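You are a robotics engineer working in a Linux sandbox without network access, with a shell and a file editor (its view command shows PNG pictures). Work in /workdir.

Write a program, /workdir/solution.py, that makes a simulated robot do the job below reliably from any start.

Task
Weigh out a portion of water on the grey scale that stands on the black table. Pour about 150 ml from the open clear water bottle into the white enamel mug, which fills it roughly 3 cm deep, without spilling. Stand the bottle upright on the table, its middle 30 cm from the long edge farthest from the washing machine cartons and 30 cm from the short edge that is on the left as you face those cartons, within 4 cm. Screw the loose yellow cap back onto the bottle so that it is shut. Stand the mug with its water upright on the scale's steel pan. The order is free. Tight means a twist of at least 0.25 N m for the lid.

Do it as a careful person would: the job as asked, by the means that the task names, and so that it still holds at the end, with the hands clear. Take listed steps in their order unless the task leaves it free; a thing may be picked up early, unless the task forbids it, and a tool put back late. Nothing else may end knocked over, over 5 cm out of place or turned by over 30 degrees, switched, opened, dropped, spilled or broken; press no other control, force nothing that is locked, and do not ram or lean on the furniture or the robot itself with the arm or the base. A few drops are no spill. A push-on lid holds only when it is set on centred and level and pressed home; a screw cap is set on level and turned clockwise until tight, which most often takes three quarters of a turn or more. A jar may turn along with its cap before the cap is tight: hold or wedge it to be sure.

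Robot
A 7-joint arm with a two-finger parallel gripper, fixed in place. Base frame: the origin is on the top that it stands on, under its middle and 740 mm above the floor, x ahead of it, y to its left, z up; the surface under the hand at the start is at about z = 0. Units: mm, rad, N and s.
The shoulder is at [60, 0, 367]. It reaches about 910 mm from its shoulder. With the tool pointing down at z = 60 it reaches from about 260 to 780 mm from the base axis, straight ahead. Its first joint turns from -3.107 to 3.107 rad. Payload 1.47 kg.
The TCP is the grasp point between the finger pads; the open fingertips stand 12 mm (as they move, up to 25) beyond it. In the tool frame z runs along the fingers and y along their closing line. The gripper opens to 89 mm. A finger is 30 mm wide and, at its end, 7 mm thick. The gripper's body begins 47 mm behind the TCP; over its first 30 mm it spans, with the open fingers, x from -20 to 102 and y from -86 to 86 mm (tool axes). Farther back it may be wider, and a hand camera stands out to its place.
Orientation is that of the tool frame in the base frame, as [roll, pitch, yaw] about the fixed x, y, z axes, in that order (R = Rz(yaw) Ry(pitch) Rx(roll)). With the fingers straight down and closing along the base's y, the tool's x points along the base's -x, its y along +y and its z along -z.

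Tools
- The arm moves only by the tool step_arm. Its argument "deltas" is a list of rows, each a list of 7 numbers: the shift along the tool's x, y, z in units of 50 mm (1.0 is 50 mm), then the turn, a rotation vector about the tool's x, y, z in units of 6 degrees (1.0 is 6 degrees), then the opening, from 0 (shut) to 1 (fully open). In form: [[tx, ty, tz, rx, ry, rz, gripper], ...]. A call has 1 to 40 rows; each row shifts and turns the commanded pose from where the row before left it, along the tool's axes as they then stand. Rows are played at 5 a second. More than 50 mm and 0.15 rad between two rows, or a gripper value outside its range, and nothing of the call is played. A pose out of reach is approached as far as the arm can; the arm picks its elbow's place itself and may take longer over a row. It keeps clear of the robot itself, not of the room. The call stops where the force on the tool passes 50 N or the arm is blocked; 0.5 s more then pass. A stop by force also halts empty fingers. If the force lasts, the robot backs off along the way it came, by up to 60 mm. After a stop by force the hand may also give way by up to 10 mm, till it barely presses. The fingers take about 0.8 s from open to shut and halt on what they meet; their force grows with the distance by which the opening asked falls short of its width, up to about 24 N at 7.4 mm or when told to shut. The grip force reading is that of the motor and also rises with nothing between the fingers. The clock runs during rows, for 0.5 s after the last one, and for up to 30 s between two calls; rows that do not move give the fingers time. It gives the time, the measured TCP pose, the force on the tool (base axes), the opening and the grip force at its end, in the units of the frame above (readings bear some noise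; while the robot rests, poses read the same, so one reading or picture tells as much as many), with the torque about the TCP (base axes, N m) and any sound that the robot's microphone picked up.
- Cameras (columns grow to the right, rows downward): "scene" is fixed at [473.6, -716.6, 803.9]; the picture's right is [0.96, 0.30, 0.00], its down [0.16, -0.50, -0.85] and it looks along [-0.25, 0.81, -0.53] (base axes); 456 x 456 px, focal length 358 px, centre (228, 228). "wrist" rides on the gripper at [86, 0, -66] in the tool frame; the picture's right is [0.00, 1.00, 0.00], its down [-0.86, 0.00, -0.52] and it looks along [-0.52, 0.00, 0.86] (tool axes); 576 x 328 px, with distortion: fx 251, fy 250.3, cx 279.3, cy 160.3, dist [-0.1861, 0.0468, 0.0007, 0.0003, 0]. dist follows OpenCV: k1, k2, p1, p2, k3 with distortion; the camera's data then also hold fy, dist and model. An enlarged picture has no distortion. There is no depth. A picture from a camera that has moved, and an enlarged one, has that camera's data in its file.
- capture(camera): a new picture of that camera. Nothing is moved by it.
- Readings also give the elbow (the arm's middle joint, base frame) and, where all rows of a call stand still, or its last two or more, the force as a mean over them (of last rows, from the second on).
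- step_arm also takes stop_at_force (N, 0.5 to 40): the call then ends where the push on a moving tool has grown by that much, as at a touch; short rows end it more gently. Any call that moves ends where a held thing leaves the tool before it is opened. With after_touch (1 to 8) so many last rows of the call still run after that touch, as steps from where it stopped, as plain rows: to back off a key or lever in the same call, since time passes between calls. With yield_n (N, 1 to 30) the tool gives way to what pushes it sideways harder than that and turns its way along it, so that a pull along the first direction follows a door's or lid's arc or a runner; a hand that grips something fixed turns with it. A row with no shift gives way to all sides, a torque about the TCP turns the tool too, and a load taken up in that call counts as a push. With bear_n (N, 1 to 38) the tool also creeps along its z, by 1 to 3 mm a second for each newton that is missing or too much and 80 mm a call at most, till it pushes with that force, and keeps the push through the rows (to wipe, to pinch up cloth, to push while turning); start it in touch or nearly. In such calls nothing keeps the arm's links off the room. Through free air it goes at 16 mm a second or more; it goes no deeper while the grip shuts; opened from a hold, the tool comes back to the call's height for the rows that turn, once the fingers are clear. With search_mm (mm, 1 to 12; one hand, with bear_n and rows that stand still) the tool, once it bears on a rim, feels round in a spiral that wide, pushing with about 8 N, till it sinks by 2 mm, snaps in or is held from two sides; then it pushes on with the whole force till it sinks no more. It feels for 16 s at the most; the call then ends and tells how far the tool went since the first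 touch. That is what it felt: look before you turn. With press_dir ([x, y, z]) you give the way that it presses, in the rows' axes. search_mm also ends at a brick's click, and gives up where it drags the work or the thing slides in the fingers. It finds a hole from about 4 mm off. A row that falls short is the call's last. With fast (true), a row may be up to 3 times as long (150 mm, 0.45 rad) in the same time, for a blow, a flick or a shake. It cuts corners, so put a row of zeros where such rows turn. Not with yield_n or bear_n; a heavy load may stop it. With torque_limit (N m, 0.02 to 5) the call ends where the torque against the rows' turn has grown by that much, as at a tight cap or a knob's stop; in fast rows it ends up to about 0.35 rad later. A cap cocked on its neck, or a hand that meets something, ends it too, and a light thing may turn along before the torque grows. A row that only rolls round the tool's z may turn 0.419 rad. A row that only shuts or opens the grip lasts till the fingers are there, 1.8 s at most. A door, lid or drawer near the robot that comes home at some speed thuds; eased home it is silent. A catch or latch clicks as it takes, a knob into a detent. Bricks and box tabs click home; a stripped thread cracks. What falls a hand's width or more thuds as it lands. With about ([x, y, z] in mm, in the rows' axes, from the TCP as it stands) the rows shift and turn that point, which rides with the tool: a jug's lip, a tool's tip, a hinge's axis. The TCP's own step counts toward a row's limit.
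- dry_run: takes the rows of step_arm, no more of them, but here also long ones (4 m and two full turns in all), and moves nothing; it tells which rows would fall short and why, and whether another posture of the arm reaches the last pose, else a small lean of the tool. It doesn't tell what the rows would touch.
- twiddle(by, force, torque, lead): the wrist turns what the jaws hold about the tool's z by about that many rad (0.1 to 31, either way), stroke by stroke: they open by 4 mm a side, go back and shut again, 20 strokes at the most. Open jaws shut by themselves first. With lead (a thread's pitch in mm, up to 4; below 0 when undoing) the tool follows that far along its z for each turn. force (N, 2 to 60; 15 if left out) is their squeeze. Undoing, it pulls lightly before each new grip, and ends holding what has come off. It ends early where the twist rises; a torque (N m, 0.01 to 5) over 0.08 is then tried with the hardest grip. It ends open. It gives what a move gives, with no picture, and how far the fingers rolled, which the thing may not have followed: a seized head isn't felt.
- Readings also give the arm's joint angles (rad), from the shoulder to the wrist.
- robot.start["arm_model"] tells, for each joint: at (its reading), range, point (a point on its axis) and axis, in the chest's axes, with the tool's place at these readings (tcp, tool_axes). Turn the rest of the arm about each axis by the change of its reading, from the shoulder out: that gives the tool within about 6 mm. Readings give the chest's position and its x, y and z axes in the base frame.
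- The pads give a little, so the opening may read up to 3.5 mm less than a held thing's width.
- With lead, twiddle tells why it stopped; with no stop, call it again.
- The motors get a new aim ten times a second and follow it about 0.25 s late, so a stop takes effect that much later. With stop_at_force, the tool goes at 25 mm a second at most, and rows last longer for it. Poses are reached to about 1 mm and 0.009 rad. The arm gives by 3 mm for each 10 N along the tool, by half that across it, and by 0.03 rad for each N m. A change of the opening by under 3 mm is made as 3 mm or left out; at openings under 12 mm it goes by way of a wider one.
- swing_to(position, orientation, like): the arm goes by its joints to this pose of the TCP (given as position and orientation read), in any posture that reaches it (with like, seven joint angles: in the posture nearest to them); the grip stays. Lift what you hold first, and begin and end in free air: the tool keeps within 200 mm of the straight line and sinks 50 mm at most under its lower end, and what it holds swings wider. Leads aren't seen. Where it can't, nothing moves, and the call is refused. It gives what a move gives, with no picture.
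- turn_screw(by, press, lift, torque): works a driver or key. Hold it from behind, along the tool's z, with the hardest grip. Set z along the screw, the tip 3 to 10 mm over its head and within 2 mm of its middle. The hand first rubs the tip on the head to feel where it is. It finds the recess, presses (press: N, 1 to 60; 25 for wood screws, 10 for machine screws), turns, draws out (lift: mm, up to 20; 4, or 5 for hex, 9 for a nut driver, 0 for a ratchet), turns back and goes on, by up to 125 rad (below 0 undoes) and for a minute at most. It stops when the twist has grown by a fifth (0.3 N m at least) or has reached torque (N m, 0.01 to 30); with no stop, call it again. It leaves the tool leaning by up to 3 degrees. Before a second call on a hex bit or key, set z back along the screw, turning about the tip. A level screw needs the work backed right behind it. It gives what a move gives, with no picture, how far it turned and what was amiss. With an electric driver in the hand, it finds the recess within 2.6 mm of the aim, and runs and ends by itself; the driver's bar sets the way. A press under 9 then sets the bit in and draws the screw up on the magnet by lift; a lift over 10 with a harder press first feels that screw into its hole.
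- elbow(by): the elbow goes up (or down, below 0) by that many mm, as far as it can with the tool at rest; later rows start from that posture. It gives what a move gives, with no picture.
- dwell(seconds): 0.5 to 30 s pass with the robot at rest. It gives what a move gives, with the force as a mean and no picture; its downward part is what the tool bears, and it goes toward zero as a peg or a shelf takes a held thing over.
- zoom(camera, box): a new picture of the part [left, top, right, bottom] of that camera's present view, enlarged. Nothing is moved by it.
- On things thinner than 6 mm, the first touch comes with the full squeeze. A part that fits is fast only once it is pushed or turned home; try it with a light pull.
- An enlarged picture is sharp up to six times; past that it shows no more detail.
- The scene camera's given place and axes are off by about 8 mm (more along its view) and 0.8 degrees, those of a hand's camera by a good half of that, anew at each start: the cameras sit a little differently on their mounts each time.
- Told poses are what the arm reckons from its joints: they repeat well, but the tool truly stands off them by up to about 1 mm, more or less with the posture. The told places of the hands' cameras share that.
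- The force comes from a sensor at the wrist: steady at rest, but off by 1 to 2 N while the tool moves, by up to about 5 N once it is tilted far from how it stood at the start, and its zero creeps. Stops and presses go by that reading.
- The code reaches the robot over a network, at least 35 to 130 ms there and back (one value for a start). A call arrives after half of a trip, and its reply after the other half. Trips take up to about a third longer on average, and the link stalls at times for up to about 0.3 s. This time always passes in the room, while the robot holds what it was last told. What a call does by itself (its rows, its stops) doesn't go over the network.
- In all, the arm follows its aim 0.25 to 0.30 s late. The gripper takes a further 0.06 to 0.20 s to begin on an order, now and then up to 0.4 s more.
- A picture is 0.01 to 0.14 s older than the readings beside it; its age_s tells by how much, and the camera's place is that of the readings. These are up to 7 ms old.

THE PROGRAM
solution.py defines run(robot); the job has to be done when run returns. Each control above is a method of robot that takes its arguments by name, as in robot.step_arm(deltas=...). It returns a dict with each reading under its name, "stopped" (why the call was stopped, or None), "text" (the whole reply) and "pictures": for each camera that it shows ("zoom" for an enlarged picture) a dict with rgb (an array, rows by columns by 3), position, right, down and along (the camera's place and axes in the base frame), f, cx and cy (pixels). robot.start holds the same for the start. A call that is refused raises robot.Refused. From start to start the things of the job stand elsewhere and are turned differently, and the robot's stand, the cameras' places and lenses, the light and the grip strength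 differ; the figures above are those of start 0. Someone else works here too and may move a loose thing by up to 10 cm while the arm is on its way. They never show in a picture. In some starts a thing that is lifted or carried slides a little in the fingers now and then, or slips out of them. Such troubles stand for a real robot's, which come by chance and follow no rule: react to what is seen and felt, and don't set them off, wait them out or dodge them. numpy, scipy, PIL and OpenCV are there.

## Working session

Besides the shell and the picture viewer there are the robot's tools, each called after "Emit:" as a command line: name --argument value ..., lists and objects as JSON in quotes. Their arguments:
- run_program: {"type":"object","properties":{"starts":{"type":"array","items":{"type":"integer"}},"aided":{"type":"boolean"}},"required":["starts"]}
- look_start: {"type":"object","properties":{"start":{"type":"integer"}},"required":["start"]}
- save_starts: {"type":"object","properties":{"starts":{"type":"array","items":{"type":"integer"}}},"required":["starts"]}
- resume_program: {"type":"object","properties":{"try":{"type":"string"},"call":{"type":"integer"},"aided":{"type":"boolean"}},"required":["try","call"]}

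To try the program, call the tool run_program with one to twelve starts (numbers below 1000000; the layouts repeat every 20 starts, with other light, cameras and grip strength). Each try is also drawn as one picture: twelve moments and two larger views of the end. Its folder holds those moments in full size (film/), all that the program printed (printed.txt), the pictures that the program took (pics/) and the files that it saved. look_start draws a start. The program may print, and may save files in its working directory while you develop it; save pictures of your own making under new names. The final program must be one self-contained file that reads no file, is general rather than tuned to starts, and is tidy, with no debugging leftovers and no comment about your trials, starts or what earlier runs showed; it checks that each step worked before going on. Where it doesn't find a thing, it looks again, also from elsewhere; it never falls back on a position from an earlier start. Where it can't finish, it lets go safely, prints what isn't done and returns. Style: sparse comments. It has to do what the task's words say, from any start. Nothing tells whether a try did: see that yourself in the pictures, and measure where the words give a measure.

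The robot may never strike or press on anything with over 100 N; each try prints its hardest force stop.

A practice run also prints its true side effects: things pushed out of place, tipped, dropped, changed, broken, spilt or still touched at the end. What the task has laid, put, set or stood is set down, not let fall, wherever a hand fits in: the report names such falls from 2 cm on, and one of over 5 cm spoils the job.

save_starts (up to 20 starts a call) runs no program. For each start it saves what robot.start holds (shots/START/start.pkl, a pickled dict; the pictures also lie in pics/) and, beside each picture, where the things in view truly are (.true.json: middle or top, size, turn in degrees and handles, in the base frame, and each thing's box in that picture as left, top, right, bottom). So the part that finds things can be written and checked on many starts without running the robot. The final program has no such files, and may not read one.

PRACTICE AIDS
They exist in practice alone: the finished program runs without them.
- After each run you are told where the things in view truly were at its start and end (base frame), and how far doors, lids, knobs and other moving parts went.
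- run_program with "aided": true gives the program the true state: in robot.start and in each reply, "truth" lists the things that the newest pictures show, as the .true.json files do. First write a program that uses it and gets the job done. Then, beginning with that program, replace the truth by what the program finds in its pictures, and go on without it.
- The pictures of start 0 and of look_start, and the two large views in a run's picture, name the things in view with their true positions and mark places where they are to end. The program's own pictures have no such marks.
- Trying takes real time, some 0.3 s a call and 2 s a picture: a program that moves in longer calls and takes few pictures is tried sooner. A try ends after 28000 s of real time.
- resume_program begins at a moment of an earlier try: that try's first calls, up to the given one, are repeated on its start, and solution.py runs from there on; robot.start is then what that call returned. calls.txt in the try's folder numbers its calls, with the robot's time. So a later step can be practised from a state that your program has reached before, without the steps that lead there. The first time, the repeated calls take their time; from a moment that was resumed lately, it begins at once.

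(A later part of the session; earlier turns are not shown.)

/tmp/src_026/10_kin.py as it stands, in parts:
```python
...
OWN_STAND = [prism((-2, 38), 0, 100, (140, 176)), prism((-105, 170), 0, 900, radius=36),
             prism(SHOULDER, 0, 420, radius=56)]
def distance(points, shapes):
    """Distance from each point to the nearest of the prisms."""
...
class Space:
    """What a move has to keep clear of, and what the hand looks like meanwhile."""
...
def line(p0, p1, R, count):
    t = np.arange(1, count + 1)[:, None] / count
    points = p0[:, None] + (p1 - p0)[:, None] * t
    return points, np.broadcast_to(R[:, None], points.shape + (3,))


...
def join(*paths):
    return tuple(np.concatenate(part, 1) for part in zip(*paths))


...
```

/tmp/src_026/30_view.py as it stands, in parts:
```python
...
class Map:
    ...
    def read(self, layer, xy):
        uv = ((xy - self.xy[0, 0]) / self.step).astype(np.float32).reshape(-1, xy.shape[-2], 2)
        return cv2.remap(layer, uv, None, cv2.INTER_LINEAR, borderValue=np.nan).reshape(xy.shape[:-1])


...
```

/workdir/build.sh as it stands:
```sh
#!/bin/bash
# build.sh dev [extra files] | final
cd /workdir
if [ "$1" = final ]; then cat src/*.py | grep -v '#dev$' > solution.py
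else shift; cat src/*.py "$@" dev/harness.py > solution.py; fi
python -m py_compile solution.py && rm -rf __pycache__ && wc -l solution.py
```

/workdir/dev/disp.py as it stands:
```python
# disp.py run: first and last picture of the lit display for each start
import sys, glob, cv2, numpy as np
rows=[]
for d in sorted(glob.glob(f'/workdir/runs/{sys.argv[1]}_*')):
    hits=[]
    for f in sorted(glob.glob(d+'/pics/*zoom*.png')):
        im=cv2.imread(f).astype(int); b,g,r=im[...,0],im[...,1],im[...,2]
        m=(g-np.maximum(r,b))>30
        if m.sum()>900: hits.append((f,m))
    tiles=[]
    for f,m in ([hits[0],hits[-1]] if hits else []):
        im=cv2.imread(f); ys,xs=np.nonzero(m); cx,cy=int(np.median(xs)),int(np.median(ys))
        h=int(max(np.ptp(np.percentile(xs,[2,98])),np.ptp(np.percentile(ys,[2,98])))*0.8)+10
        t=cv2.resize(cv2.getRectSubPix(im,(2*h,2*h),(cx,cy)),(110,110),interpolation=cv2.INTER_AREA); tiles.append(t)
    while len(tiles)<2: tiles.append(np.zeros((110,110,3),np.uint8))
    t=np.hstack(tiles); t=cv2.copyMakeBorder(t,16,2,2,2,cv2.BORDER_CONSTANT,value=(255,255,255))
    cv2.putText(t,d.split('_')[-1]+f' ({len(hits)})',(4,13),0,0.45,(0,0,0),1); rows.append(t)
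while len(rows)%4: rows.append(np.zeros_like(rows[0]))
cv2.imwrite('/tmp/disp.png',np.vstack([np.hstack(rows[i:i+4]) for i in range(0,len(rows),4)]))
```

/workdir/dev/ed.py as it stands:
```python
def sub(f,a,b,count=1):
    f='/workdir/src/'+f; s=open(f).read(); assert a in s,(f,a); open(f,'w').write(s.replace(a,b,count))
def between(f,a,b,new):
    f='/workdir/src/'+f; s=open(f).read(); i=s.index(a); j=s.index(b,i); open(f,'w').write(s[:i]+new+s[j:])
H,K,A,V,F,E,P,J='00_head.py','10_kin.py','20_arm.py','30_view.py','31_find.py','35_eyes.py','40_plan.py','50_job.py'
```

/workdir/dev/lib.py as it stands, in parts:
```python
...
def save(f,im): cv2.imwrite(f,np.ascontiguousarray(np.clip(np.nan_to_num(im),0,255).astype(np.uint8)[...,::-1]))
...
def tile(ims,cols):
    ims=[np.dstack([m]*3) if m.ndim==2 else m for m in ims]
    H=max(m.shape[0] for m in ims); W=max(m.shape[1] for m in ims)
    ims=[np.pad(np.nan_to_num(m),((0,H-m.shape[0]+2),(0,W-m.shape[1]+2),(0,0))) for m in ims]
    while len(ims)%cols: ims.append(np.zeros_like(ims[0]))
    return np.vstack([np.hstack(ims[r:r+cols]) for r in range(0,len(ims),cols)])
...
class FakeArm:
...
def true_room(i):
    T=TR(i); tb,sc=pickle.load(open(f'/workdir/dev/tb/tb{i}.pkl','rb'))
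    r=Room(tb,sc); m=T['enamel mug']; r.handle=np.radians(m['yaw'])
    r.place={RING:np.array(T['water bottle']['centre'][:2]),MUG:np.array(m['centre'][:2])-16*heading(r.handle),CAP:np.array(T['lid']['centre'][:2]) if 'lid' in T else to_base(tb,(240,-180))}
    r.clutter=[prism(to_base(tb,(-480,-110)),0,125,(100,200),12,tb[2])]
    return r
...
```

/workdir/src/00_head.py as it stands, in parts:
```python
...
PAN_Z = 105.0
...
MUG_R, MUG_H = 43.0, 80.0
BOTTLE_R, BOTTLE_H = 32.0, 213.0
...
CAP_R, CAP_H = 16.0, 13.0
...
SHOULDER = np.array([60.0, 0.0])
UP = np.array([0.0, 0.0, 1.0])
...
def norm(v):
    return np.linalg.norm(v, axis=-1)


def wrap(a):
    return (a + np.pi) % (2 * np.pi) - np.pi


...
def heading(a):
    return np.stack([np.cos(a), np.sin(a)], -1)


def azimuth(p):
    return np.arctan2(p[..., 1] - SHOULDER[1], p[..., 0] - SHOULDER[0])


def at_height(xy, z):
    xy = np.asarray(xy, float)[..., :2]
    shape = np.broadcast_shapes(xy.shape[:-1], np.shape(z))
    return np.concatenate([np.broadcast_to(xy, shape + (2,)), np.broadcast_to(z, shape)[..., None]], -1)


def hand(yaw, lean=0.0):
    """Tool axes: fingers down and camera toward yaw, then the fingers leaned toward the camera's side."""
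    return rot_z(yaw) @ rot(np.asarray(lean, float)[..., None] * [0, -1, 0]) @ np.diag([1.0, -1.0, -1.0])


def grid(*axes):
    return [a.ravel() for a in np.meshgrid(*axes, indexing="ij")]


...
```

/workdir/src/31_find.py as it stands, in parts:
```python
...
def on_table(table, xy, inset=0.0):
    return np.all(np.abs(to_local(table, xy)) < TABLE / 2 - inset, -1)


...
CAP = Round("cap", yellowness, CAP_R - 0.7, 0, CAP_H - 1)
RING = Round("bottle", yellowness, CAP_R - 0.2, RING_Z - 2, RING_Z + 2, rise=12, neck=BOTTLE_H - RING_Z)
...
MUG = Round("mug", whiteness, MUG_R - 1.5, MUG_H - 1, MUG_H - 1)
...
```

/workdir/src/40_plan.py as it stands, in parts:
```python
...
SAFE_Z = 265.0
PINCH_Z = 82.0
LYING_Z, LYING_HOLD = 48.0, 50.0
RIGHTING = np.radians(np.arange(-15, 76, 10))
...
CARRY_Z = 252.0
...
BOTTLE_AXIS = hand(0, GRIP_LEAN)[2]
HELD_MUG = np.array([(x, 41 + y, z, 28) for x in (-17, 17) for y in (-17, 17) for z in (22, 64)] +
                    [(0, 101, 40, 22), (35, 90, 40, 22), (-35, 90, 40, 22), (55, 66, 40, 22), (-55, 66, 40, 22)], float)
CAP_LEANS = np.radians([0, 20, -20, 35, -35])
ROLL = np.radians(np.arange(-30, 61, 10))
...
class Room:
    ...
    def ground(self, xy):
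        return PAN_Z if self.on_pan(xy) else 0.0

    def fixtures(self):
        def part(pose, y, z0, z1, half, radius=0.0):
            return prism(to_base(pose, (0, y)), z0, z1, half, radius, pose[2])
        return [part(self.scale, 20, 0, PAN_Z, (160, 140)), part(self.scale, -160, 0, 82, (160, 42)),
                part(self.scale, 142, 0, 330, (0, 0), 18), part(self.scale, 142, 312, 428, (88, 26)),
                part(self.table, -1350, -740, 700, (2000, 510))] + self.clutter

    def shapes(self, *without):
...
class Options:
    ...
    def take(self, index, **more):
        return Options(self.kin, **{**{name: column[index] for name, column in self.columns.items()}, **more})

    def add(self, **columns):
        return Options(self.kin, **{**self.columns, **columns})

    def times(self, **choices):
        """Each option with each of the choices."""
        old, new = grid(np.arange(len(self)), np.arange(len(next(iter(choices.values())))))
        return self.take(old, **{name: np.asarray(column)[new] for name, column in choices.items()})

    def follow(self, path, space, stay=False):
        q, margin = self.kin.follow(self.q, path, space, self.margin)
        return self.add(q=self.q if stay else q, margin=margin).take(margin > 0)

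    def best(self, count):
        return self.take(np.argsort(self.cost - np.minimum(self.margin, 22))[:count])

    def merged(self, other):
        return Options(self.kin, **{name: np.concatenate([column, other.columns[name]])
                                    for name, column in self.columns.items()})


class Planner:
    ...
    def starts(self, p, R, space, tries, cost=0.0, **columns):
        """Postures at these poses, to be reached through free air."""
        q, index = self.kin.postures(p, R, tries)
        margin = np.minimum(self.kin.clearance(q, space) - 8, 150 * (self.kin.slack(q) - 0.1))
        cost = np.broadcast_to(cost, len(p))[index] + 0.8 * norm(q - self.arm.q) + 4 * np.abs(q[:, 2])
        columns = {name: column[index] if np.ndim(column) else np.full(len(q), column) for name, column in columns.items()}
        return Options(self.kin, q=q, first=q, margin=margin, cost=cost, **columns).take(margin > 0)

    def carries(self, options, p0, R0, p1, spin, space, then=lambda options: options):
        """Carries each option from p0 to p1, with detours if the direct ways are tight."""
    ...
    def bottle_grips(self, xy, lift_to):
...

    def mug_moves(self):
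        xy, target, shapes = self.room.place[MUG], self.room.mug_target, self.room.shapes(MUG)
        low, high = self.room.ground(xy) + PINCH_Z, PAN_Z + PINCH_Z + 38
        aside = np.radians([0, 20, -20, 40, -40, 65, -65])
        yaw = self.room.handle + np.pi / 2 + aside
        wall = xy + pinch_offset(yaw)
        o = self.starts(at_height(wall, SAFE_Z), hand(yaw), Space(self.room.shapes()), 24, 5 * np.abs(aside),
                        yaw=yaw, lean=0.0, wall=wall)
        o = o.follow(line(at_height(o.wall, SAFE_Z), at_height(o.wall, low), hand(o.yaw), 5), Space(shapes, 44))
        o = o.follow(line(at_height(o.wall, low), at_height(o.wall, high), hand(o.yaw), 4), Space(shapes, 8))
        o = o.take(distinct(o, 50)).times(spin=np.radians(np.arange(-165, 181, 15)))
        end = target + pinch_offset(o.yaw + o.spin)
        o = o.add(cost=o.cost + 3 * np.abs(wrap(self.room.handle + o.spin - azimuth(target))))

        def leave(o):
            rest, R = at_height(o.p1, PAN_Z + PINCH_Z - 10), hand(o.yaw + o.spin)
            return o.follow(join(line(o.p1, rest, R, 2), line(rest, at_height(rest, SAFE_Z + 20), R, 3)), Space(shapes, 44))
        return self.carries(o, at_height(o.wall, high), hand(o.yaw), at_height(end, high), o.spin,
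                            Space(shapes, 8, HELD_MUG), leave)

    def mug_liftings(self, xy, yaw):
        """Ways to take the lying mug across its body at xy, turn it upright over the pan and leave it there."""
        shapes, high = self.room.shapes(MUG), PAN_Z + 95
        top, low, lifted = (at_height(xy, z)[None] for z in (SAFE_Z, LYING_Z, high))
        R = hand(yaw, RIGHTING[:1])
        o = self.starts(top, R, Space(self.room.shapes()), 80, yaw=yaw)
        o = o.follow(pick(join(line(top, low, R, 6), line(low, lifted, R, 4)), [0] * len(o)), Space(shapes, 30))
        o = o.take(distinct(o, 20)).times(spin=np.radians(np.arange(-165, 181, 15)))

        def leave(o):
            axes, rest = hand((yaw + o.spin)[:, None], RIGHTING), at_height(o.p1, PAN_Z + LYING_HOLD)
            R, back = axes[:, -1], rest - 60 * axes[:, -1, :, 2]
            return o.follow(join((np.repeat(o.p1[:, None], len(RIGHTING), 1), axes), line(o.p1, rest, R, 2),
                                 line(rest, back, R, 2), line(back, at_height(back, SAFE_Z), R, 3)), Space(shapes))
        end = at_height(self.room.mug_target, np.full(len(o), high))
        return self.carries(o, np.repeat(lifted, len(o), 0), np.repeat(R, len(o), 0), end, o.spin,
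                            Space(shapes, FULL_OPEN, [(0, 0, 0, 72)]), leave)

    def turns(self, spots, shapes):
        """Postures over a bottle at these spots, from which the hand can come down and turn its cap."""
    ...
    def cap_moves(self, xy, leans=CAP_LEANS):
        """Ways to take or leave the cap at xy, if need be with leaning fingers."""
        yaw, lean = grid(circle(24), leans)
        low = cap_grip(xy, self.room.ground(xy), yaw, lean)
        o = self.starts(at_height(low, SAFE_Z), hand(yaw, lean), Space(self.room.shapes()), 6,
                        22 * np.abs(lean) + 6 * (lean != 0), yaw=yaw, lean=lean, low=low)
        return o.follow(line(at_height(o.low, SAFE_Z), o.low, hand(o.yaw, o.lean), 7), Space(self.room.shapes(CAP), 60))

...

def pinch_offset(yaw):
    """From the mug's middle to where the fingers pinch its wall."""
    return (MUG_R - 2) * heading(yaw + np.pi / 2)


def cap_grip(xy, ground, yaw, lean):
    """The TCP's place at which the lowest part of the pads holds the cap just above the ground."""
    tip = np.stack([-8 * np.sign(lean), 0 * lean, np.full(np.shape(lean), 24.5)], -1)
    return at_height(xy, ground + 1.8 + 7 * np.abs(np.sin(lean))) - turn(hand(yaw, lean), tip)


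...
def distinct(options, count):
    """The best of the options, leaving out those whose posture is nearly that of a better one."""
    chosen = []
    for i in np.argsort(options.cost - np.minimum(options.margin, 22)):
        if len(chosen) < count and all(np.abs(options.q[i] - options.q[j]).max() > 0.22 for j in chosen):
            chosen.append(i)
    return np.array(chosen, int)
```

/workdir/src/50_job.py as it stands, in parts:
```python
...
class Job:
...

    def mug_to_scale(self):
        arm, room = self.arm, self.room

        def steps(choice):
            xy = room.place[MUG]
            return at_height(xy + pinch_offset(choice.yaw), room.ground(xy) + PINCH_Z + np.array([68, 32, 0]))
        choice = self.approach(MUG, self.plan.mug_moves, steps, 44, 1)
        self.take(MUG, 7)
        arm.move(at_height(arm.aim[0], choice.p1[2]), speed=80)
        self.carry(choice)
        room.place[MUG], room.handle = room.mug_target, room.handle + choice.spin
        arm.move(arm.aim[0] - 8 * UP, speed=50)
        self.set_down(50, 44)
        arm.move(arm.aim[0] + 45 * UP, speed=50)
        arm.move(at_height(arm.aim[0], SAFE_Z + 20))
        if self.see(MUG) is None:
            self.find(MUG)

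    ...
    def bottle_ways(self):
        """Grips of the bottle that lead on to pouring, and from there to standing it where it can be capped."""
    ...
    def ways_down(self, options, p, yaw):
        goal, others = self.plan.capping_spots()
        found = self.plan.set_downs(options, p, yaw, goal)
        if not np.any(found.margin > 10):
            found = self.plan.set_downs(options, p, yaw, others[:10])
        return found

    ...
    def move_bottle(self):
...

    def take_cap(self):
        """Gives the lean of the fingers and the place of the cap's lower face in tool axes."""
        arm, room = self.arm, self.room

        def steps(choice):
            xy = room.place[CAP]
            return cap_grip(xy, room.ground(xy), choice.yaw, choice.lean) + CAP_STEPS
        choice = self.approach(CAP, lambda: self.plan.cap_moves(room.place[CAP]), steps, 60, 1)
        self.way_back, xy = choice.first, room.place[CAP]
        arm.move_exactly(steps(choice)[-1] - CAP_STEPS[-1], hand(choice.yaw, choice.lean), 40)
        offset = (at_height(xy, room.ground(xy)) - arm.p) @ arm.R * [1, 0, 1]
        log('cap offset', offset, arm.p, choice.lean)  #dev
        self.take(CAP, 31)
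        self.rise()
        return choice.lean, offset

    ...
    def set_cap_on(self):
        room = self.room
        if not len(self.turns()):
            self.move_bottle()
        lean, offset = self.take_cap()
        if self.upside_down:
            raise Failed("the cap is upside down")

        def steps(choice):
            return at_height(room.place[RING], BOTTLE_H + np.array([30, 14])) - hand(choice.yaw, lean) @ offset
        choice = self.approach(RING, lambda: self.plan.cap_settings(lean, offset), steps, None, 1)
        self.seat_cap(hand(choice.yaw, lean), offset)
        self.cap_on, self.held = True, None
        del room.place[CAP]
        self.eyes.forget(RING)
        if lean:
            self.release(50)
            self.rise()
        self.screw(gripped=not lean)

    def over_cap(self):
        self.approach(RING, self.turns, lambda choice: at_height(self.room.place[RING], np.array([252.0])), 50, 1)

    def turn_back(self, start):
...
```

```bash
cd /workdir && python dev/disp.py 052 && python - <<'EOF'
import cv2, numpy as np
a=cv2.imread('/tmp/disp.png'); b=cv2.imread('/workdir/runs/052_start111/film.png')[600:]
a=cv2.copyMakeBorder(a,0,0,0,b.shape[1]-a.shape[1],cv2.BORDER_CONSTANT)
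cv2.imwrite('/tmp/m.png',np.vstack([a,b]))
EOF
ls runs/052_start118/pics | tail -5
```

```text
442_zoom.png
447_wrist.json
447_wrist.png
448_zoom.json
448_zoom.png
```

View /tmp/m.png

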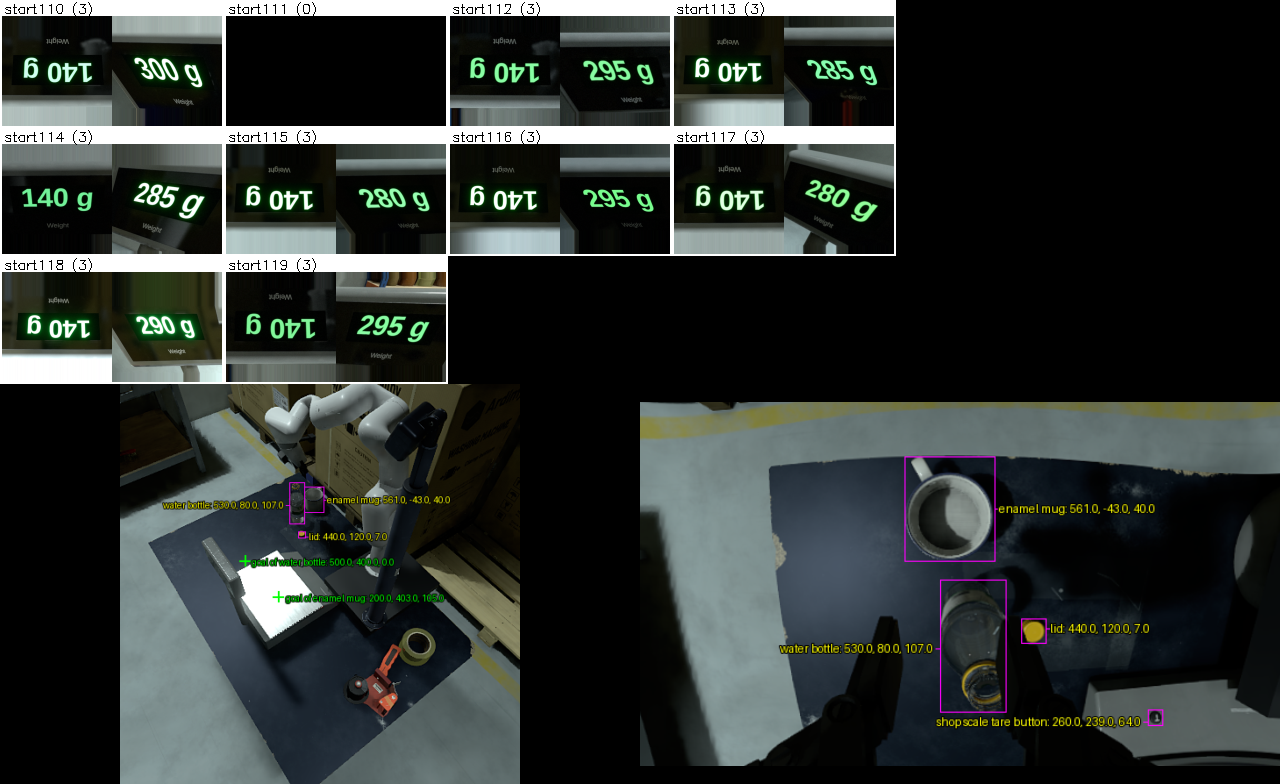

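```bash
cd /workdir && nproc && cat > dev/cover.py <<'EOF'
# cover.py what n: how often the planner has no way after a thing has been moved by up to 100 mm
exec(open('/workdir/dev/lib.py').read())
import multiprocessing as mp
def log(*a): pass
what, n = sys.argv[1], int(sys.argv[2])
def job_for(i):
    j=Job.__new__(Job); j.arm=FakeArm(i); j.room=true_room(i); j.plan=Planner(j.arm,j.room); return j
def moved(r,kind,rng,rad):
    for _ in range(200):
        xy=r.place[kind]+rng.uniform(30,100)*heading(rng.uniform(0,7))
        if on_table(r.table,xy,rad+10) and distance(at_height(xy,5),r.shapes(kind)+OWN_STAND)>rad+12: return xy
def one(i):
    rng=np.random.default_rng(i); bad=[]; t=time.process_time()
    for k in range(n):
        j=job_for(i); r=j.room
        if what=='mug':
            r.place[MUG]=xy=moved(r,MUG,rng,MUG_R); ok=len(j.plan.mug_moves())
            info=(round(float(norm(xy-r.place[RING]))), round(float(distance(at_height(xy,5),r.fixtures()[:2]+OWN_STAND))))
        elif what=='bottle':
            r.place[MUG]=r.mug_target; r.handle=azimuth(r.mug_target)
            r.place[RING]=xy=moved(r,RING,rng,BOTTLE_R); ok=len(j.bottle_ways())
            info=(len(j.plan.bottle_grips(xy,CARRY_Z)), round(float(distance(at_height(xy,5),r.fixtures()[:2]+OWN_STAND))))
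        elif what=='cap':
            r.place[MUG]=r.mug_target; r.handle=azimuth(r.mug_target); r.place[RING]=r.goal
            r.place[CAP]=xy=moved(r,CAP,rng,CAP_R); ok=len(j.plan.cap_moves(xy))
            info=(round(float(norm(xy-r.place[RING]))), round(float(distance(at_height(xy,5),r.fixtures()[:2]+OWN_STAND))))
        if not ok: bad.append((xy.round().astype(int).tolist(), round(float(norm(xy-SHOULDER))), *info))
    return i,bad,(time.process_time()-t)/n
if __name__=='__main__':
    with mp.Pool(int(sys.argv[3]) if len(sys.argv)>3 else 4) as p:
        res=p.map(one,range(20))
    for i,bad,t in res:
        if bad: print(i,bad)
    print(what,'failures',sum(len(b) for _,b,_ in res),'of',20*n,'time',np.round(max(t for *_,t in res),1))
EOF
export OMP_NUM_THREADS=1 OPENBLAS_NUM_THREADS=1; time python dev/cover.py mug 12 $(nproc); time python dev/cover.py cap 12 $(nproc)
```

```text
2
1 [([207, 133], 198, 452, 69)]
11 [([568, -19], 509, 107, 306), ([537, -25], 478, 106, 290), ([551, -28], 492, 110, 300), ([530, -26], 471, 106, 286), ([466, 7], 406, 97, 222), ([534, -29], 475, 109, 291)]
16 [([761, -29], 701, 627, 133)]
mug failures 8 of 240 time 1.2
8 [([408, 642], 730, 273, 38), ([420, 611], 709, 297, 30), ([480, 763], 871, 328, 180)]
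18 [([180, -124], 172, 192, 42)]
cap failures 4 of 240 time 0.3
real	3m12.560s
user	3m7.187s
sys	0m5.217s

real	0m53.262s
user	0m51.198s
sys	0m2.019s
```

```bash
cd /workdir && export OMP_NUM_THREADS=1 OPENBLAS_NUM_THREADS=1; time timeout 570 python dev/cover.py bottle 4 2
```

```text
8 [([454, 789], 882, 0, 192)]
bottle failures 1 of 80 time 6.5
real	1m48.851s
user	3m29.496s
sys	0m2.543s
```

```bash
cd /workdir && python - <<'EOF'
exec(open('dev/ed.py').read())
sub(P, "aside = np.radians([0, 20, -20, 40, -40, 65, -65])", "aside = np.radians([0, 20, -20, 40, -40, 65, -65, 90, -90, 115, -115])")
sub(P, """                    [(0, 101, 40, 22), (35, 90, 40, 22), (-35, 90, 40, 22), (55, 66, 40, 22), (-55, 66, 40, 22)], float)""",
"""                    [(60 * np.sin(a), 41 + 60 * np.cos(a), 40, 22) for a in np.linspace(-2, 2, 9)])""")
EOF
export OMP_NUM_THREADS=1 OPENBLAS_NUM_THREADS=1; time python dev/cover.py mug 20 2
```

```text
1 [([225, 60], 176, 443, 87)]
6 [([622, 173], 588, 106, 220)]
7 [([535, 241], 532, 92, 176), ([517, 252], 522, 105, 184), ([556, 237], 549, 90, 178), ([535, 244], 534, 95, 179), ([532, 254], 536, 106, 188), ([535, 259], 541, 110, 193), ([506, 247], 510, 103, 178), ([495, 240], 497, 100, 170), ([607, 211], 586, 93, 180)]
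11 [([568, -19], 509, 107, 306), ([537, -25], 478, 106, 290), ([551, -28], 492, 110, 300), ([530, -26], 471, 106, 286), ([466, 7], 406, 97, 222), ([534, -29], 475, 109, 291), ([471, 3], 411, 98, 229), ([462, 15], 402, 94, 214), ([577, -11], 517, 102, 306), ([580, -16], 521, 109, 313)]
mug failures 21 of 400 time 2.1
real	4m43.381s
user	8m22.534s
sys	0m19.611s
```

```bash
cd /workdir && python - <<'EOF'
exec(open('dev/ed.py').read())
between(P, "HELD_MUG = ", "CAP_LEANS", """HELD_MUG = np.array([(x, 41 + y, z, 28) for x in (-17, 17) for y in (-17, 17) for z in (22, 64)], float)
""")
sub(P, """    def mug_moves(self):
        xy, target""", """    def mug_moves(self):
        \"\"\"Ways to take the mug by its wall, if possible across from its handle, and stand it on the pan.\"\"\"
        found = self.mug_pinches(np.radians([0, 20, -20, 40, -40, 65, -65]))
        for aside in np.radians([90, -90, 115, -115]):
            if not np.any(found.margin > 10):
                found = found.merged(self.mug_pinches(np.array([aside])))
        return found

    def mug_pinches(self, aside):
        xy, target""")
sub(P, "        aside = np.radians([0, 20, -20, 40, -40, 65, -65, 90, -90, 115, -115])\n", "        load = np.vstack([HELD_MUG, [(-60 * np.sin(a), 41 + 60 * np.cos(a), 40, 22) for a in aside]])\n")
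sub(P, "Space(shapes, 8, HELD_MUG), leave)", "Space(shapes, 8, load), leave)")
EOF
cat > /tmp/chk.py <<'EOF'
exec(open('/workdir/dev/lib.py').read())
h=0.7
for a in np.radians([0,90,-115]):
    yaw=h+np.pi/2+a; R=hand(yaw); p=at_height(pinch_offset(yaw),82)
    w=p+R@np.array([-60*np.sin(a),41+60*np.cos(a),40]); print(w, 60*heading(h))
EOF
python /tmp/chk.py
```

```text
[45.89 38.65 42.  ] [45.89 38.65]
[45.89 38.65 42.  ] [45.89 38.65]
[45.89 38.65 42.  ] [45.89 38.65]
```

```bash
cd /workdir && python - <<'EOF'
exec(open('dev/ed.py').read())
sub(J, """    def mug_to_scale(self):
        arm, room = self.arm, self.room
""", """    def mug_to_scale(self):
        arm, room = self.arm, self.room
        if norm(room.place[MUG] - room.place[RING]) < 200 and not len(self.plan.mug_moves()):
            self.move_bottle()
""")
s=open('dev/cover.py').read()
s=s.replace("""        elif what=='bottle':""","""            if not ok:
                o=j.plan.bottle_grips(r.place[RING],CARRY_Z); w=j.ways_down(o,np.tile(at_height(r.place[RING],CARRY_Z),(len(o),1)),o.yaw)
                info+=('fallback',len(w))
                if len(w):
                    r.place[RING]=w.best(1).spot[0]; info+=(len(j.plan.mug_moves()),)
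                    r.place[MUG]=r.mug_target; r.handle=azimuth(r.mug_target); info+=(len(j.bottle_ways()),)
        elif what=='bottle':""")
open('dev/cover.py','w').write(s)
EOF
export OMP_NUM_THREADS=1 OPENBLAS_NUM_THREADS=1; time timeout 570 python dev/cover.py mug 20 2
```

```text
7 [([495, 240], 497, 100, 170, 'fallback', 81, 539, 29)]
mug failures 1 of 400 time 1.6
real	3m9.236s
user	5m40.518s
sys	0m6.698s
```

```bash
cd /workdir && python - <<'EOF'
exec(open('dev/ed.py').read())
sub(J, """    def take_cap(self):
""", """    def make_room_to_turn(self):
        if not len(self.turns()):
            self.move_bottle()

    def take_cap(self):
""")
sub(J, """        room = self.room
        if not len(self.turns()):
            self.move_bottle()
        lean, offset""", """        room = self.room
        self.make_room_to_turn()
        lean, offset""")
sub(J, """    def over_cap(self):
""", """    def over_cap(self):
        self.make_room_to_turn()
""")
EOF
cat > dev/stage_mug.py <<'EOF'

# staged: pinch beside the handle, then stop after the weighing
def _moves(self):
    k = int(abs(self.room.place[RING][0])) % 2
    for a in ([115, -115, 90, -90] if k else [-115, 115, -90, 90]):
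        o = self.mug_pinches(np.radians([a]))
        if np.any(o.margin > 10):
            log('aside', a)
            return o
    return o
Planner.mug_moves = _moves
def _pour(self):
    log('stop', self.room.place[MUG], self.room.mug_target, np.degrees(self.room.handle))
    raise SystemExit
Job.pour = _pour
EOF
./build.sh dev dev/stage_mug.py
```

```text
2157 solution.py
```

Emit:
run_program --starts '[111,3,7,9]'

```text
start 111: the program ran to its end; ended at 154 s after 118 calls; force stops 0; side effects: none; picture: runs/053_start111/film.png
truly, at the start (base frame, mm): water bottle middle [530.0, 80.0, 107.0], turned -96.0 degrees; enamel mug middle [505.0, -48.0, 40.0], turned -62.0 degrees; shop scale pan top [200.0, 403.0, 105.0], turned 0.0 degrees; shop scale middle [200.0, 383.0, 210.0], turned 0.0 degrees; shop scale tare button middle [260.0, 239.0, 64.0], slid to -0.0 (shut 0.0, open 2.0)
truly, at the end (base frame, mm): water bottle middle [530.0, 80.0, 107.0], turned -96.0 degrees; enamel mug middle [207.0, 402.0, 145.0], turned 60.0 degrees; shop scale middle [200.0, 383.0, 210.0], turned 0.0 degrees
truly, parts that move: shop scale tare button slides from 0 (shut) to 2 (open) mm: -0 at the start, -0 to -0 on the way, -0 at the end; orange gun brake knob turns from 0 (shut) to 180 (open) degrees: 0 at the start, 0 to 0 on the way, 0 at the end

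start 3: the program ran to its end; ended at 179 s after 156 calls; force stops 0; side effects: none; picture: runs/053_start3/film.png
truly, at the start (base frame, mm): water bottle middle [630.0, -14.0, 107.0], turned -99.0 degrees; enamel mug middle [300.0, 79.0, 40.0], turned 77.0 degrees; shop scale pan top [250.0, 450.0, 105.0], turned 0.0 degrees; shop scale tare button middle [310.0, 286.0, 64.0], slid to -0.0 (shut 0.0, open 2.0); shop scale middle [250.0, 430.0, 210.0], turned 0.0 degrees
truly, at the end (base frame, mm): water bottle middle [630.0, -14.0, 107.0], turned -99.0 degrees; enamel mug middle [206.0, 105.0, 40.0], turned 77.0 degrees; packing table top [250.0, 245.0, 0.0], turned 180.0 degrees; shop scale pan top [250.0, 450.0, 105.0], turned 0.0 degrees; shop scale tare button middle [310.0, 286.0, 64.0], slid to -0.0 (shut 0.0, open 2.0); shop scale middle [250.0, 430.0, 210.0], turned 0.0 degrees; lid middle [490.0, 70.0, 7.0], turned 180.0 degrees
truly, parts that move: shop scale tare button slides from 0 (shut) to 2 (open) mm: -0 at the start, -0 to -0 on the way, -0 at the end
Not done: standing the mug on the scale; reading the scale; pouring the portion; setting the cap on; screwing the cap on; tightening the cap; standing the bottle at its place - because the arm finds no posture to get at the mug

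start 7: the program ran to its end; ended at 170 s after 124 calls; force stops 0; side effects: none; picture: runs/053_start7/film.png
truly, at the start (base frame, mm): water bottle middle [537.0, 149.0, 107.0], turned -43.0 degrees; enamel mug middle [597.0, 276.0, 40.0], turned -32.0 degrees; shop scale pan top [458.0, -178.0, 105.0], turned 135.0 degrees; shop scale tare button middle [531.0, -20.0, 64.0], slid to -0.0 (shut 0.0, open 2.0); shop scale middle [472.0, -164.0, 210.0], turned 135.0 degrees
truly, at the end (base frame, mm): water bottle middle [537.0, 149.0, 107.0], turned -43.0 degrees; enamel mug middle [488.0, -169.0, 145.0], turned -32.0 degrees; shop scale pan top [458.0, -178.0, 105.0], turned 135.0 degrees; shop scale middle [472.0, -164.0, 210.0], turned 135.0 degrees
truly, parts that move: shop scale tare button slides from 0 (shut) to 2 (open) mm: -0 at the start, -0 to -0 on the way, -0 at the end

start 9: the program ran to its end; ended at 186 s after 140 calls; force stops 0; side effects: none; picture: runs/053_start9/film.png
truly, at the start (base frame, mm): water bottle middle [258.0, 146.0, 107.0], turned 47.0 degrees; enamel mug middle [457.0, 51.0, 40.0], turned -173.0 degrees; shop scale pan top [450.0, -224.0, 105.0], turned -180.0 degrees; shop scale tare button middle [390.0, -60.0, 64.0], slid to -0.0 (shut 0.0, open 2.0)
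truly, at the end (base frame, mm): enamel mug middle [443.0, -224.0, 145.0], turned -94.0 degrees; shop scale pan top [450.0, -224.0, 105.0], turned 180.0 degrees; shop scale middle [450.0, -204.0, 210.0], turned 180.0 degrees
truly, parts that move: shop scale tare button slides from 0 (shut) to 2 (open) mm: -0 at the start, -0 to -0 on the way, -0 at the end
```

```bash
cd /workdir && for d in runs/053_*; do echo $d; grep -E "^(aside|gripped|down|stop|TROUBLE|approach)" $d/log.txt | cut -c1-140; done; for d in runs/0[2-4]*_start3; do echo $d $(grep -E "^(END|approach)" $d/log.txt | cut -c1-100); done; cat > /tmp/chk.py <<'EOF'
exec(open('/workdir/dev/cover.py').read().replace("what, n = sys.argv[1], int(sys.argv[2])","").split("if __name__")[0])
j=job_for(3); r=j.room
r.place[MUG]=np.array([202.,89]); o=j.plan.mug_moves(); print(len(o), o.margin.max() if len(o) else None)
for xy in ([195,0],[195,60],[200,-60],[195,130],[215,60],[240,0]):
    row=[]
    for h in range(0,360,45):
        r.place[MUG]=np.array(xy,float); r.handle=np.radians(h); o=j.plan.mug_moves(); row.append(int(o.margin.max()) if len(o) else -1)
    print(xy,row)
EOF
export OMP_NUM_THREADS=1; python /tmp/chk.py
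```

```text
runs/053_start111
aside -115
aside -115
gripped mug 8.8 [-1.03 -0.11  1.9 ] [-0.02  0.3  -0.01]
down mug True [180.5 418.3 203.9] [-0.15  0.04 -0.4 ] 7.7 0.0
stop [200.55 388.96] [204.48 386.01] 420.00000000000006
runs/053_start3
aside 115
approach broken off mug 2
TROUBLE the arm finds no posture to get at the mug 137 [295.8 132.9 265.2] 44.0
TROUBLE the arm finds no posture to get at the mug 151 [168.7 150.  265.3] 44.0
TROUBLE the arm finds no posture to get at the mug 164 [202.8 159.2 265. ] 44.0
TROUBLE the arm finds no posture to get at the mug 177 [236.3 150.  265.1] 44.0
runs/053_start7
aside -115
aside -115
gripped mug 8.4 [-0.34  0.06  2.77] [-0.23  0.24  0.01]
down mug True [ 506.2 -142.   193.2] [0.11 0.65 0.1 ] 7.9 0.0
stop [ 475.79 -163.02] [ 472.14 -163.86] 330.00000000000006
runs/053_start9
aside 115
approach broken off mug 2
aside 115
gripped mug 8.4 [ 0.7  -1.06  2.15] [-0.2  -0.15 -0.01]
down mug True [ 409.1 -222.5  194.2] [ 0.04 -0.18 -1.32] 8.1 0.0
stop [ 443.97 -208.71] [ 447.74 -207.  ] 264.0
runs/021_start3
runs/026_start3 END 664 [] ['stopped in row 10: the held thing left the tool; the commanded pose is now the measured
runs/039_start3
0 None
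[195, 0] [-1, -1, -1, -1, -1, 8, 0, -1]
[195, 60] [-1, -1, -1, 0, -1, -1, -1, -1]
[200, -60] [-1, -1, -1, -1, -1, -1, -1, 7]
[195, 130] [2, -1, 2, 3, 3, 3, 3, 3]
[215, 60] [-1, -1, -1, 6, -1, -1, 1, -1]
[240, 0] [-1, -1, -1, -1, 13, 5, 8, -1]grep: runs/021_start3/log.txt: No such file or directory
```

```bash
cd /workdir && python - <<'EOF'
exec(open('dev/ed.py').read())
between(P, "    def mug_moves(self):", "    def mug_liftings", '''    def mug_moves(self):
        """Ways to take the mug by its wall, if possible upright and across from its handle, and stand it on the pan."""
        found = self.mug_pinches(np.radians([0, 20, -20, 40, -40, 65, -65]), 0.0)
        for lean, aside in zip(*grid(np.radians([0, 25, -25]), np.radians([0, 30, -30, 60, -60, 90, -90, 115, -115]))):
            if not np.any(found.margin > 10):
                found = found.merged(self.mug_pinches(np.array([aside]), lean))
        return found

    def mug_pinches(self, aside, lean):
        xy, target, shapes = self.room.place[MUG], self.room.mug_target, self.room.shapes(MUG)
        yaw = self.room.handle + np.pi / 2 + aside
        balls = np.vstack([MUG_BALLS, np.c_[at_height(60 * heading(-np.pi / 2 - aside), 42), np.full(len(aside), 22)]])
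        load = np.c_[(balls[:, :3] - mug_grip((0, 0), 0, 0, lean)) @ hand(0, lean), balls[:, 3]]
        low, high = (mug_grip(xy, z, yaw, lean) for z in (self.room.ground(xy), PAN_Z + 38))
        o = self.starts(at_height(low, SAFE_Z), hand(yaw, lean), Space(self.room.shapes()), 24,
                        5 * np.abs(aside) + 12 * abs(lean), yaw=yaw, lean=lean, low=low, high=high)
        o = o.follow(line(at_height(o.low, SAFE_Z), o.low, hand(o.yaw, lean), 5), Space(shapes, 44))
        o = o.follow(line(o.low, o.high, hand(o.yaw, lean), 4), Space(shapes, 8))
        o = o.take(distinct(o, 50)).times(spin=np.radians(np.arange(-165, 181, 15)))
        o = o.add(cost=o.cost + 3 * np.abs(wrap(self.room.handle + o.spin - azimuth(target))))

        def leave(o):
            rest, R = o.p1 - 48 * UP, hand(o.yaw + o.spin, lean)
            return o.follow(join(line(o.p1, rest, R, 2), line(rest, at_height(rest, SAFE_Z + 20), R, 3)), Space(shapes, 44))
        return self.carries(o, o.high, hand(o.yaw, lean), mug_grip(target, PAN_Z + 38, o.yaw + o.spin, lean), o.spin,
                            Space(shapes, 8, load), leave)

''')
between(P, "def pinch_offset(yaw):", "def cap_grip", '''def mug_grip(xy, ground, yaw, lean):
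    """The TCP's place at which the pads pinch the mug's wall below its rim."""
    return at_height(xy + (MUG_R - 2) * heading(yaw + np.pi / 2), ground + MUG_H - 11) - 13 * hand(yaw, lean)[..., 2]


''')
between(P, "HELD_MUG = ", "CAP_LEANS", """MUG_BALLS = np.array([(x, y, z, 28) for x in (-17, 17) for y in (-17, 17) for z in (18, 60)], float)
""")
sub(P, "PINCH_Z = 82.0\n", "")
sub(J, "return at_height(xy + pinch_offset(choice.yaw), room.ground(xy) + PINCH_Z + np.array([68, 32, 0]))",
       "return mug_grip(xy, room.ground(xy), choice.yaw, choice.lean) + np.array([[68], [32], [0]]) * UP")
EOF
grep -n "PINCH_Z\|pinch_offset\|HELD_MUG" src/*.py; cat > /tmp/chk2.py <<'EOF'
exec(open('/workdir/dev/lib.py').read())
h=0.7
for a,lean in np.radians([(0,0),(90,25),(-115,-25)]):
    yaw=h+np.pi/2+a; R=hand(yaw,lean); p=mug_grip((0,0),0,yaw,lean)
    l=(at_height(60*heading(-np.pi/2-a),42)-mug_grip((0,0),0,0,lean))@hand(0,lean)
    print(p, p+R@l, 60*heading(h))
EOF
export OMP_NUM_THREADS=1; python /tmp/chk2.py; time python /tmp/chk.py
```

```text
[-31.36 -26.41  82.  ] [45.89 38.65 42.  ] [45.89 38.65]
[ 30.61 -27.82  80.78] [45.89 38.65 42.  ] [45.89 38.65]
[-5.38 41.01 80.78] [45.89 38.65 42.  ] [45.89 38.65]
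154 18.779190917753333
[195, 0] [17, 11, 10, 11, 18, 21, 10, 13]
[195, 60] [24, 16, 17, 16, 18, 23, 23, 18]
[200, -60] [10, 14, 11, 20, 16, 23, 24, 11]
[195, 130] [14, 21, 23, 19, 23, 23, 21, 23]
[215, 60] [23, 21, 11, 18, 23, 17, 23, 10]
[240, 0] [21, 19, 14, 14, 23, 23, 13, 18]
real	0m56.201s
user	0m56.119s
sys	0m0.052s
```

```bash
cd /workdir && cat > dev/stage_mug.py <<'EOF'

# staged: leaning pinch, then stop after the weighing
_real = Planner.mug_moves
def _moves(self):
    if norm(self.room.place[RING] - [630, -14]) < 30:
        return _real(self)
    k = int(abs(self.room.place[RING][0]) / 20) % 4
    for lean, a in np.roll([(25, 0), (-25, 90), (-25, 0), (25, -115)], k, 0):
        o = self.mug_pinches(np.radians([a]), np.radians(lean))
        if np.any(o.margin > 10):
            log('aside', a, lean)
            return o
    return o
Planner.mug_moves = _moves
_sd = Job.set_down
def _set_down(self, depth, width):
    self.arm.robot.capture(camera='scene'); self.arm.robot.capture(camera='wrist')
    _sd(self, depth, width)
Job.set_down = _set_down
def _pour(self):
    log('stop', self.room.place[MUG], self.room.mug_target, np.degrees(self.room.handle))
    raise SystemExit
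Job.pour = _pour
EOF
./build.sh dev dev/stage_mug.py
```

```text
2163 solution.py
```

Emit:
run_program --starts '[3,7,9,13,6,10]'

```text
start 3: the program ran to its end; ended at 186 s after 140 calls; force stops 0; side effects: none; picture: runs/054_start3/film.png
truly, at the start (base frame, mm): water bottle middle [630.0, -14.0, 107.0], turned -99.0 degrees; enamel mug middle [300.0, 79.0, 40.0], turned 77.0 degrees; shop scale pan top [250.0, 450.0, 105.0], turned 0.0 degrees; shop scale tare button middle [310.0, 286.0, 64.0], slid to -0.0 (shut 0.0, open 2.0); shop scale middle [250.0, 430.0, 210.0], turned 0.0 degrees
truly, at the end (base frame, mm): water bottle middle [630.0, -14.0, 107.0], turned -99.0 degrees; enamel mug middle [256.0, 443.0, 145.0], turned 75.0 degrees; shop scale pan top [250.0, 450.0, 105.0], turned 0.0 degrees; shop scale middle [250.0, 430.0, 210.0], turned 0.0 degrees
truly, parts that move: shop scale tare button slides from 0 (shut) to 2 (open) mm: -0 at the start, -0 to -0 on the way, -0 at the end

start 7: the program ran to its end; ended at 164 s after 121 calls; force stops 0; side effects: none; picture: runs/054_start7/film.png
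truly, at the start (base frame, mm): water bottle middle [537.0, 149.0, 107.0], turned -43.0 degrees; enamel mug middle [597.0, 276.0, 40.0], turned -32.0 degrees; shop scale pan top [458.0, -178.0, 105.0], turned 135.0 degrees; shop scale tare button middle [531.0, -20.0, 64.0], slid to -0.0 (shut 0.0, open 2.0); shop scale middle [472.0, -164.0, 210.0], turned 135.0 degrees
truly, at the end (base frame, mm): water bottle middle [537.0, 149.0, 107.0], turned -43.0 degrees; enamel mug middle [481.0, -168.0, 145.0], turned -34.0 degrees; shop scale pan top [458.0, -178.0, 105.0], turned 135.0 degrees; shop scale middle [472.0, -164.0, 210.0], turned 135.0 degrees
truly, parts that move: shop scale tare button slides from 0 (shut) to 2 (open) mm: -0 at the start, -0 to -0 on the way, -0 at the end

start 9: the program ran to its end; ended at 220 s after 163 calls; force stops 0; side effects: none; picture: runs/054_start9/film.png
truly, at the start (base frame, mm): water bottle middle [258.0, 146.0, 107.0], turned 47.0 degrees; enamel mug middle [457.0, 51.0, 40.0], turned -173.0 degrees; shop scale pan top [450.0, -224.0, 105.0], turned -180.0 degrees; shop scale tare button middle [390.0, -60.0, 64.0], slid to -0.0 (shut 0.0, open 2.0)
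truly, at the end (base frame, mm): enamel mug middle [445.0, -217.0, 145.0], turned -119.0 degrees; shop scale pan top [450.0, -224.0, 105.0], turned -180.0 degrees; shop scale middle [450.0, -204.0, 210.0], turned -180.0 degrees
truly, parts that move: shop scale tare button slides from 0 (shut) to 2 (open) mm: -0 at the start, -0 to -0 on the way, -0 at the end; clear tape end turns from 0 (shut) to 140 (open) degrees: 0 at the start, 0 to 0 on the way, 0 at the end; eighth clear tape length turns from 0 (shut) to 140 (open) degrees: 0 at the start, 0 to 0 on the way, 0 at the end; seventh clear tape length turns from 0 (shut) to 140 (open) degrees: 0 at the start, 0 to 0 on the way, 0 at the end; sixth clear tape length turns from 0 (shut) to 140 (open) degrees: 0 at the start, 0 to 0 on the way, 0 at the end; orange gun hub spring slides from 0 (shut) to 4 (open) mm: -0 at the start, -0 to -0 on the way, -0 at the end; orange gun brake knob turns from 0 (shut) to 180 (open) degrees: 0 at the start, 0 to 0 on the way, 0 at the end; orange gun hub turns from 0 (shut) to 360 (open) degrees: -0 at the start, -0 to -0 on the way, -0 at the end

start 13: the program ran to its end; ended at 187 s after 139 calls; force stops 0; side effects: none; picture: runs/054_start13/film.png
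truly, at the start (base frame, mm): water bottle middle [361.0, 288.0, 107.0], turned 33.0 degrees; enamel mug middle [658.0, 65.0, 40.0], turned 133.0 degrees; shop scale pan top [442.0, -194.0, 105.0], turned 135.0 degrees
truly, at the end (base frame, mm): water bottle middle [361.0, 288.0, 107.0], turned 33.0 degrees; enamel mug middle [458.0, -186.0, 145.0], turned -41.0 degrees; shop scale middle [456.0, -180.0, 210.0], turned 135.0 degrees
truly, parts that move: shop scale tare button slides from 0 (shut) to 2 (open) mm: -0 at the start, -0 to -0 on the way, -0 at the end; clear tape end turns from 0 (shut) to 140 (open) degrees: 0 at the start, 0 to 0 on the way, 0 at the end; eighth clear tape length turns from 0 (shut) to 140 (open) degrees: 0 at the start, 0 to 0 on the way, 0 at the end

start 6: the program ran to its end; ended at 156 s after 119 calls; force stops 0; side effects: none; picture: runs/054_start6/film.png
truly, at the start (base frame, mm): water bottle middle [610.0, 278.0, 107.0], turned 174.0 degrees; enamel mug middle [550.0, 171.0, 40.0], turned -12.0 degrees; shop scale pan top [250.0, 447.0, 105.0], turned 0.0 degrees; lid middle [490.0, 70.0, 7.0], turned 180.0 degrees
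truly, at the end (base frame, mm): water bottle middle [610.0, 278.0, 107.0], turned 174.0 degrees; enamel mug middle [253.0, 422.0, 145.0], turned -89.0 degrees; shop scale pan top [250.0, 447.0, 105.0], turned 0.0 degrees; shop scale middle [250.0, 427.0, 210.0], turned 0.0 degrees
truly, parts that move: shop scale tare button slides from 0 (shut) to 2 (open) mm: -0 at the start, -0 to -0 on the way, -0 at the end

start 10: the program ran to its end; ended at 156 s after 118 calls; force stops 0; side effects: none; picture: runs/054_start10/film.png
truly, at the start (base frame, mm): water bottle middle [605.0, 54.0, 107.0], turned 132.0 degrees; enamel mug middle [433.0, 261.0, 40.0], turned 112.0 degrees; packing table top [250.0, 295.0, 0.0], turned -180.0 degrees; shop scale pan top [250.0, 571.0, 105.0], turned 0.0 degrees; shop scale middle [250.0, 551.0, 210.0], turned 0.0 degrees; shop scale tare button middle [310.0, 407.0, 64.0], slid to -0.0 (shut 0.0, open 2.0)
truly, at the end (base frame, mm): water bottle middle [605.0, 54.0, 107.0], turned 132.0 degrees; enamel mug middle [250.0, 561.0, 145.0], turned 87.0 degrees; packing table top [250.0, 295.0, 0.0], turned -180.0 degrees; shop scale middle [250.0, 551.0, 210.0], turned 0.0 degrees
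truly, parts that move: shop scale tare button slides from 0 (shut) to 2 (open) mm: -0 at the start, -0 to -0 on the way, -0 at the end
```

```bash
cd /workdir && for d in runs/054_*; do echo $d; grep -E "^(aside|gripped|down|stop|TROUBLE|approach)" $d/log.txt | cut -c1-140; done; python - <<'EOF'
exec(open('/workdir/dev/lib.py').read())
ims=[]
for d in sorted(glob.glob('/workdir/runs/054_*')):
    f=sorted(glob.glob(d+'/pics/*_scene.png'))[-1]; n=int(f.split('/')[-1][:3])
    ims.append(cv2.resize(cv2.imread(f'{d}/pics/{n+1:03d}_wrist.png')[...,::-1],(432,246),interpolation=cv2.INTER_AREA))
save('/tmp/m.png',tile(ims,3))
EOF
```

```text
runs/054_start10
aside 0 -25
gripped mug 10.8 [-0.47  0.36  1.83] [0.27 0.11 0.03]
down mug True [239.5 512.6 193.9] [-0.38 -0.56 -1.71] 9.6 0.0
stop [248.84 546.64] [251. 552.] 78.00000000000001
runs/054_start13
aside -115 25
approach broken off mug 1
aside 0 -25
gripped mug 10.8 [-0.21 -0.01  1.38] [0.18 0.12 0.  ]
down mug True [ 425.9 -148.5  194.3] [ 0.29 -0.28 -1.17] 9.4 0.0
stop [ 446.26 -176.09] [ 452.33 -182.04] 315.0
runs/054_start3
approach broken off mug 1
gripped mug 8.8 [0.3  0.59 1.95] [ 0.29 -0.01 -0.03]
down mug True [254.7 391.7 193.8] [ 0.24 -0.2   0.11] 8.8 0.0
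stop [251.11 428.17] [250.74 432.  ] 75.0
runs/054_start6
aside 0 -25
aside 0 -25
gripped mug 10.4 [0.33 1.23 2.56] [-0.02 -0.29  0.06]
down mug True [258.3 472.3 196.3] [ 0.39  0.57 -0.08] 9.1 0.0
stop [253.14 438.16] [254. 431.] 273.0
runs/054_start7
aside 0 -25
aside 0 -25
gripped mug 10.8 [0.75 0.12 2.46] [-0.18 -0.25  0.02]
down mug True [ 440.5 -136.6  195.4] [-0.26  0.76 -0.16] 9.2 0.0
stop [ 468.44 -161.02] [ 472.14 -163.86] 324.0
runs/054_start9
aside 0 25
gripped mug 10.8 [-0.14 -0.23  0.97] [ 0.04  0.17 -0.01]
TROUBLE stopped in row 6: the held thing left the tool; the commanded pose is now the measured one 162 [512.3  62.8 153. ] 0.0
aside 0 25
gripped mug 10.8 [-0.17 -0.83  1.41] [-0.11  0.16  0.02]
down mug True [ 468.9 -171.2  197. ] [ 0.35 -0.13 -0.12] 8.7 0.0
stop [ 453.85 -203.33] [ 447.74 -207.  ] 230.99999999999997
```

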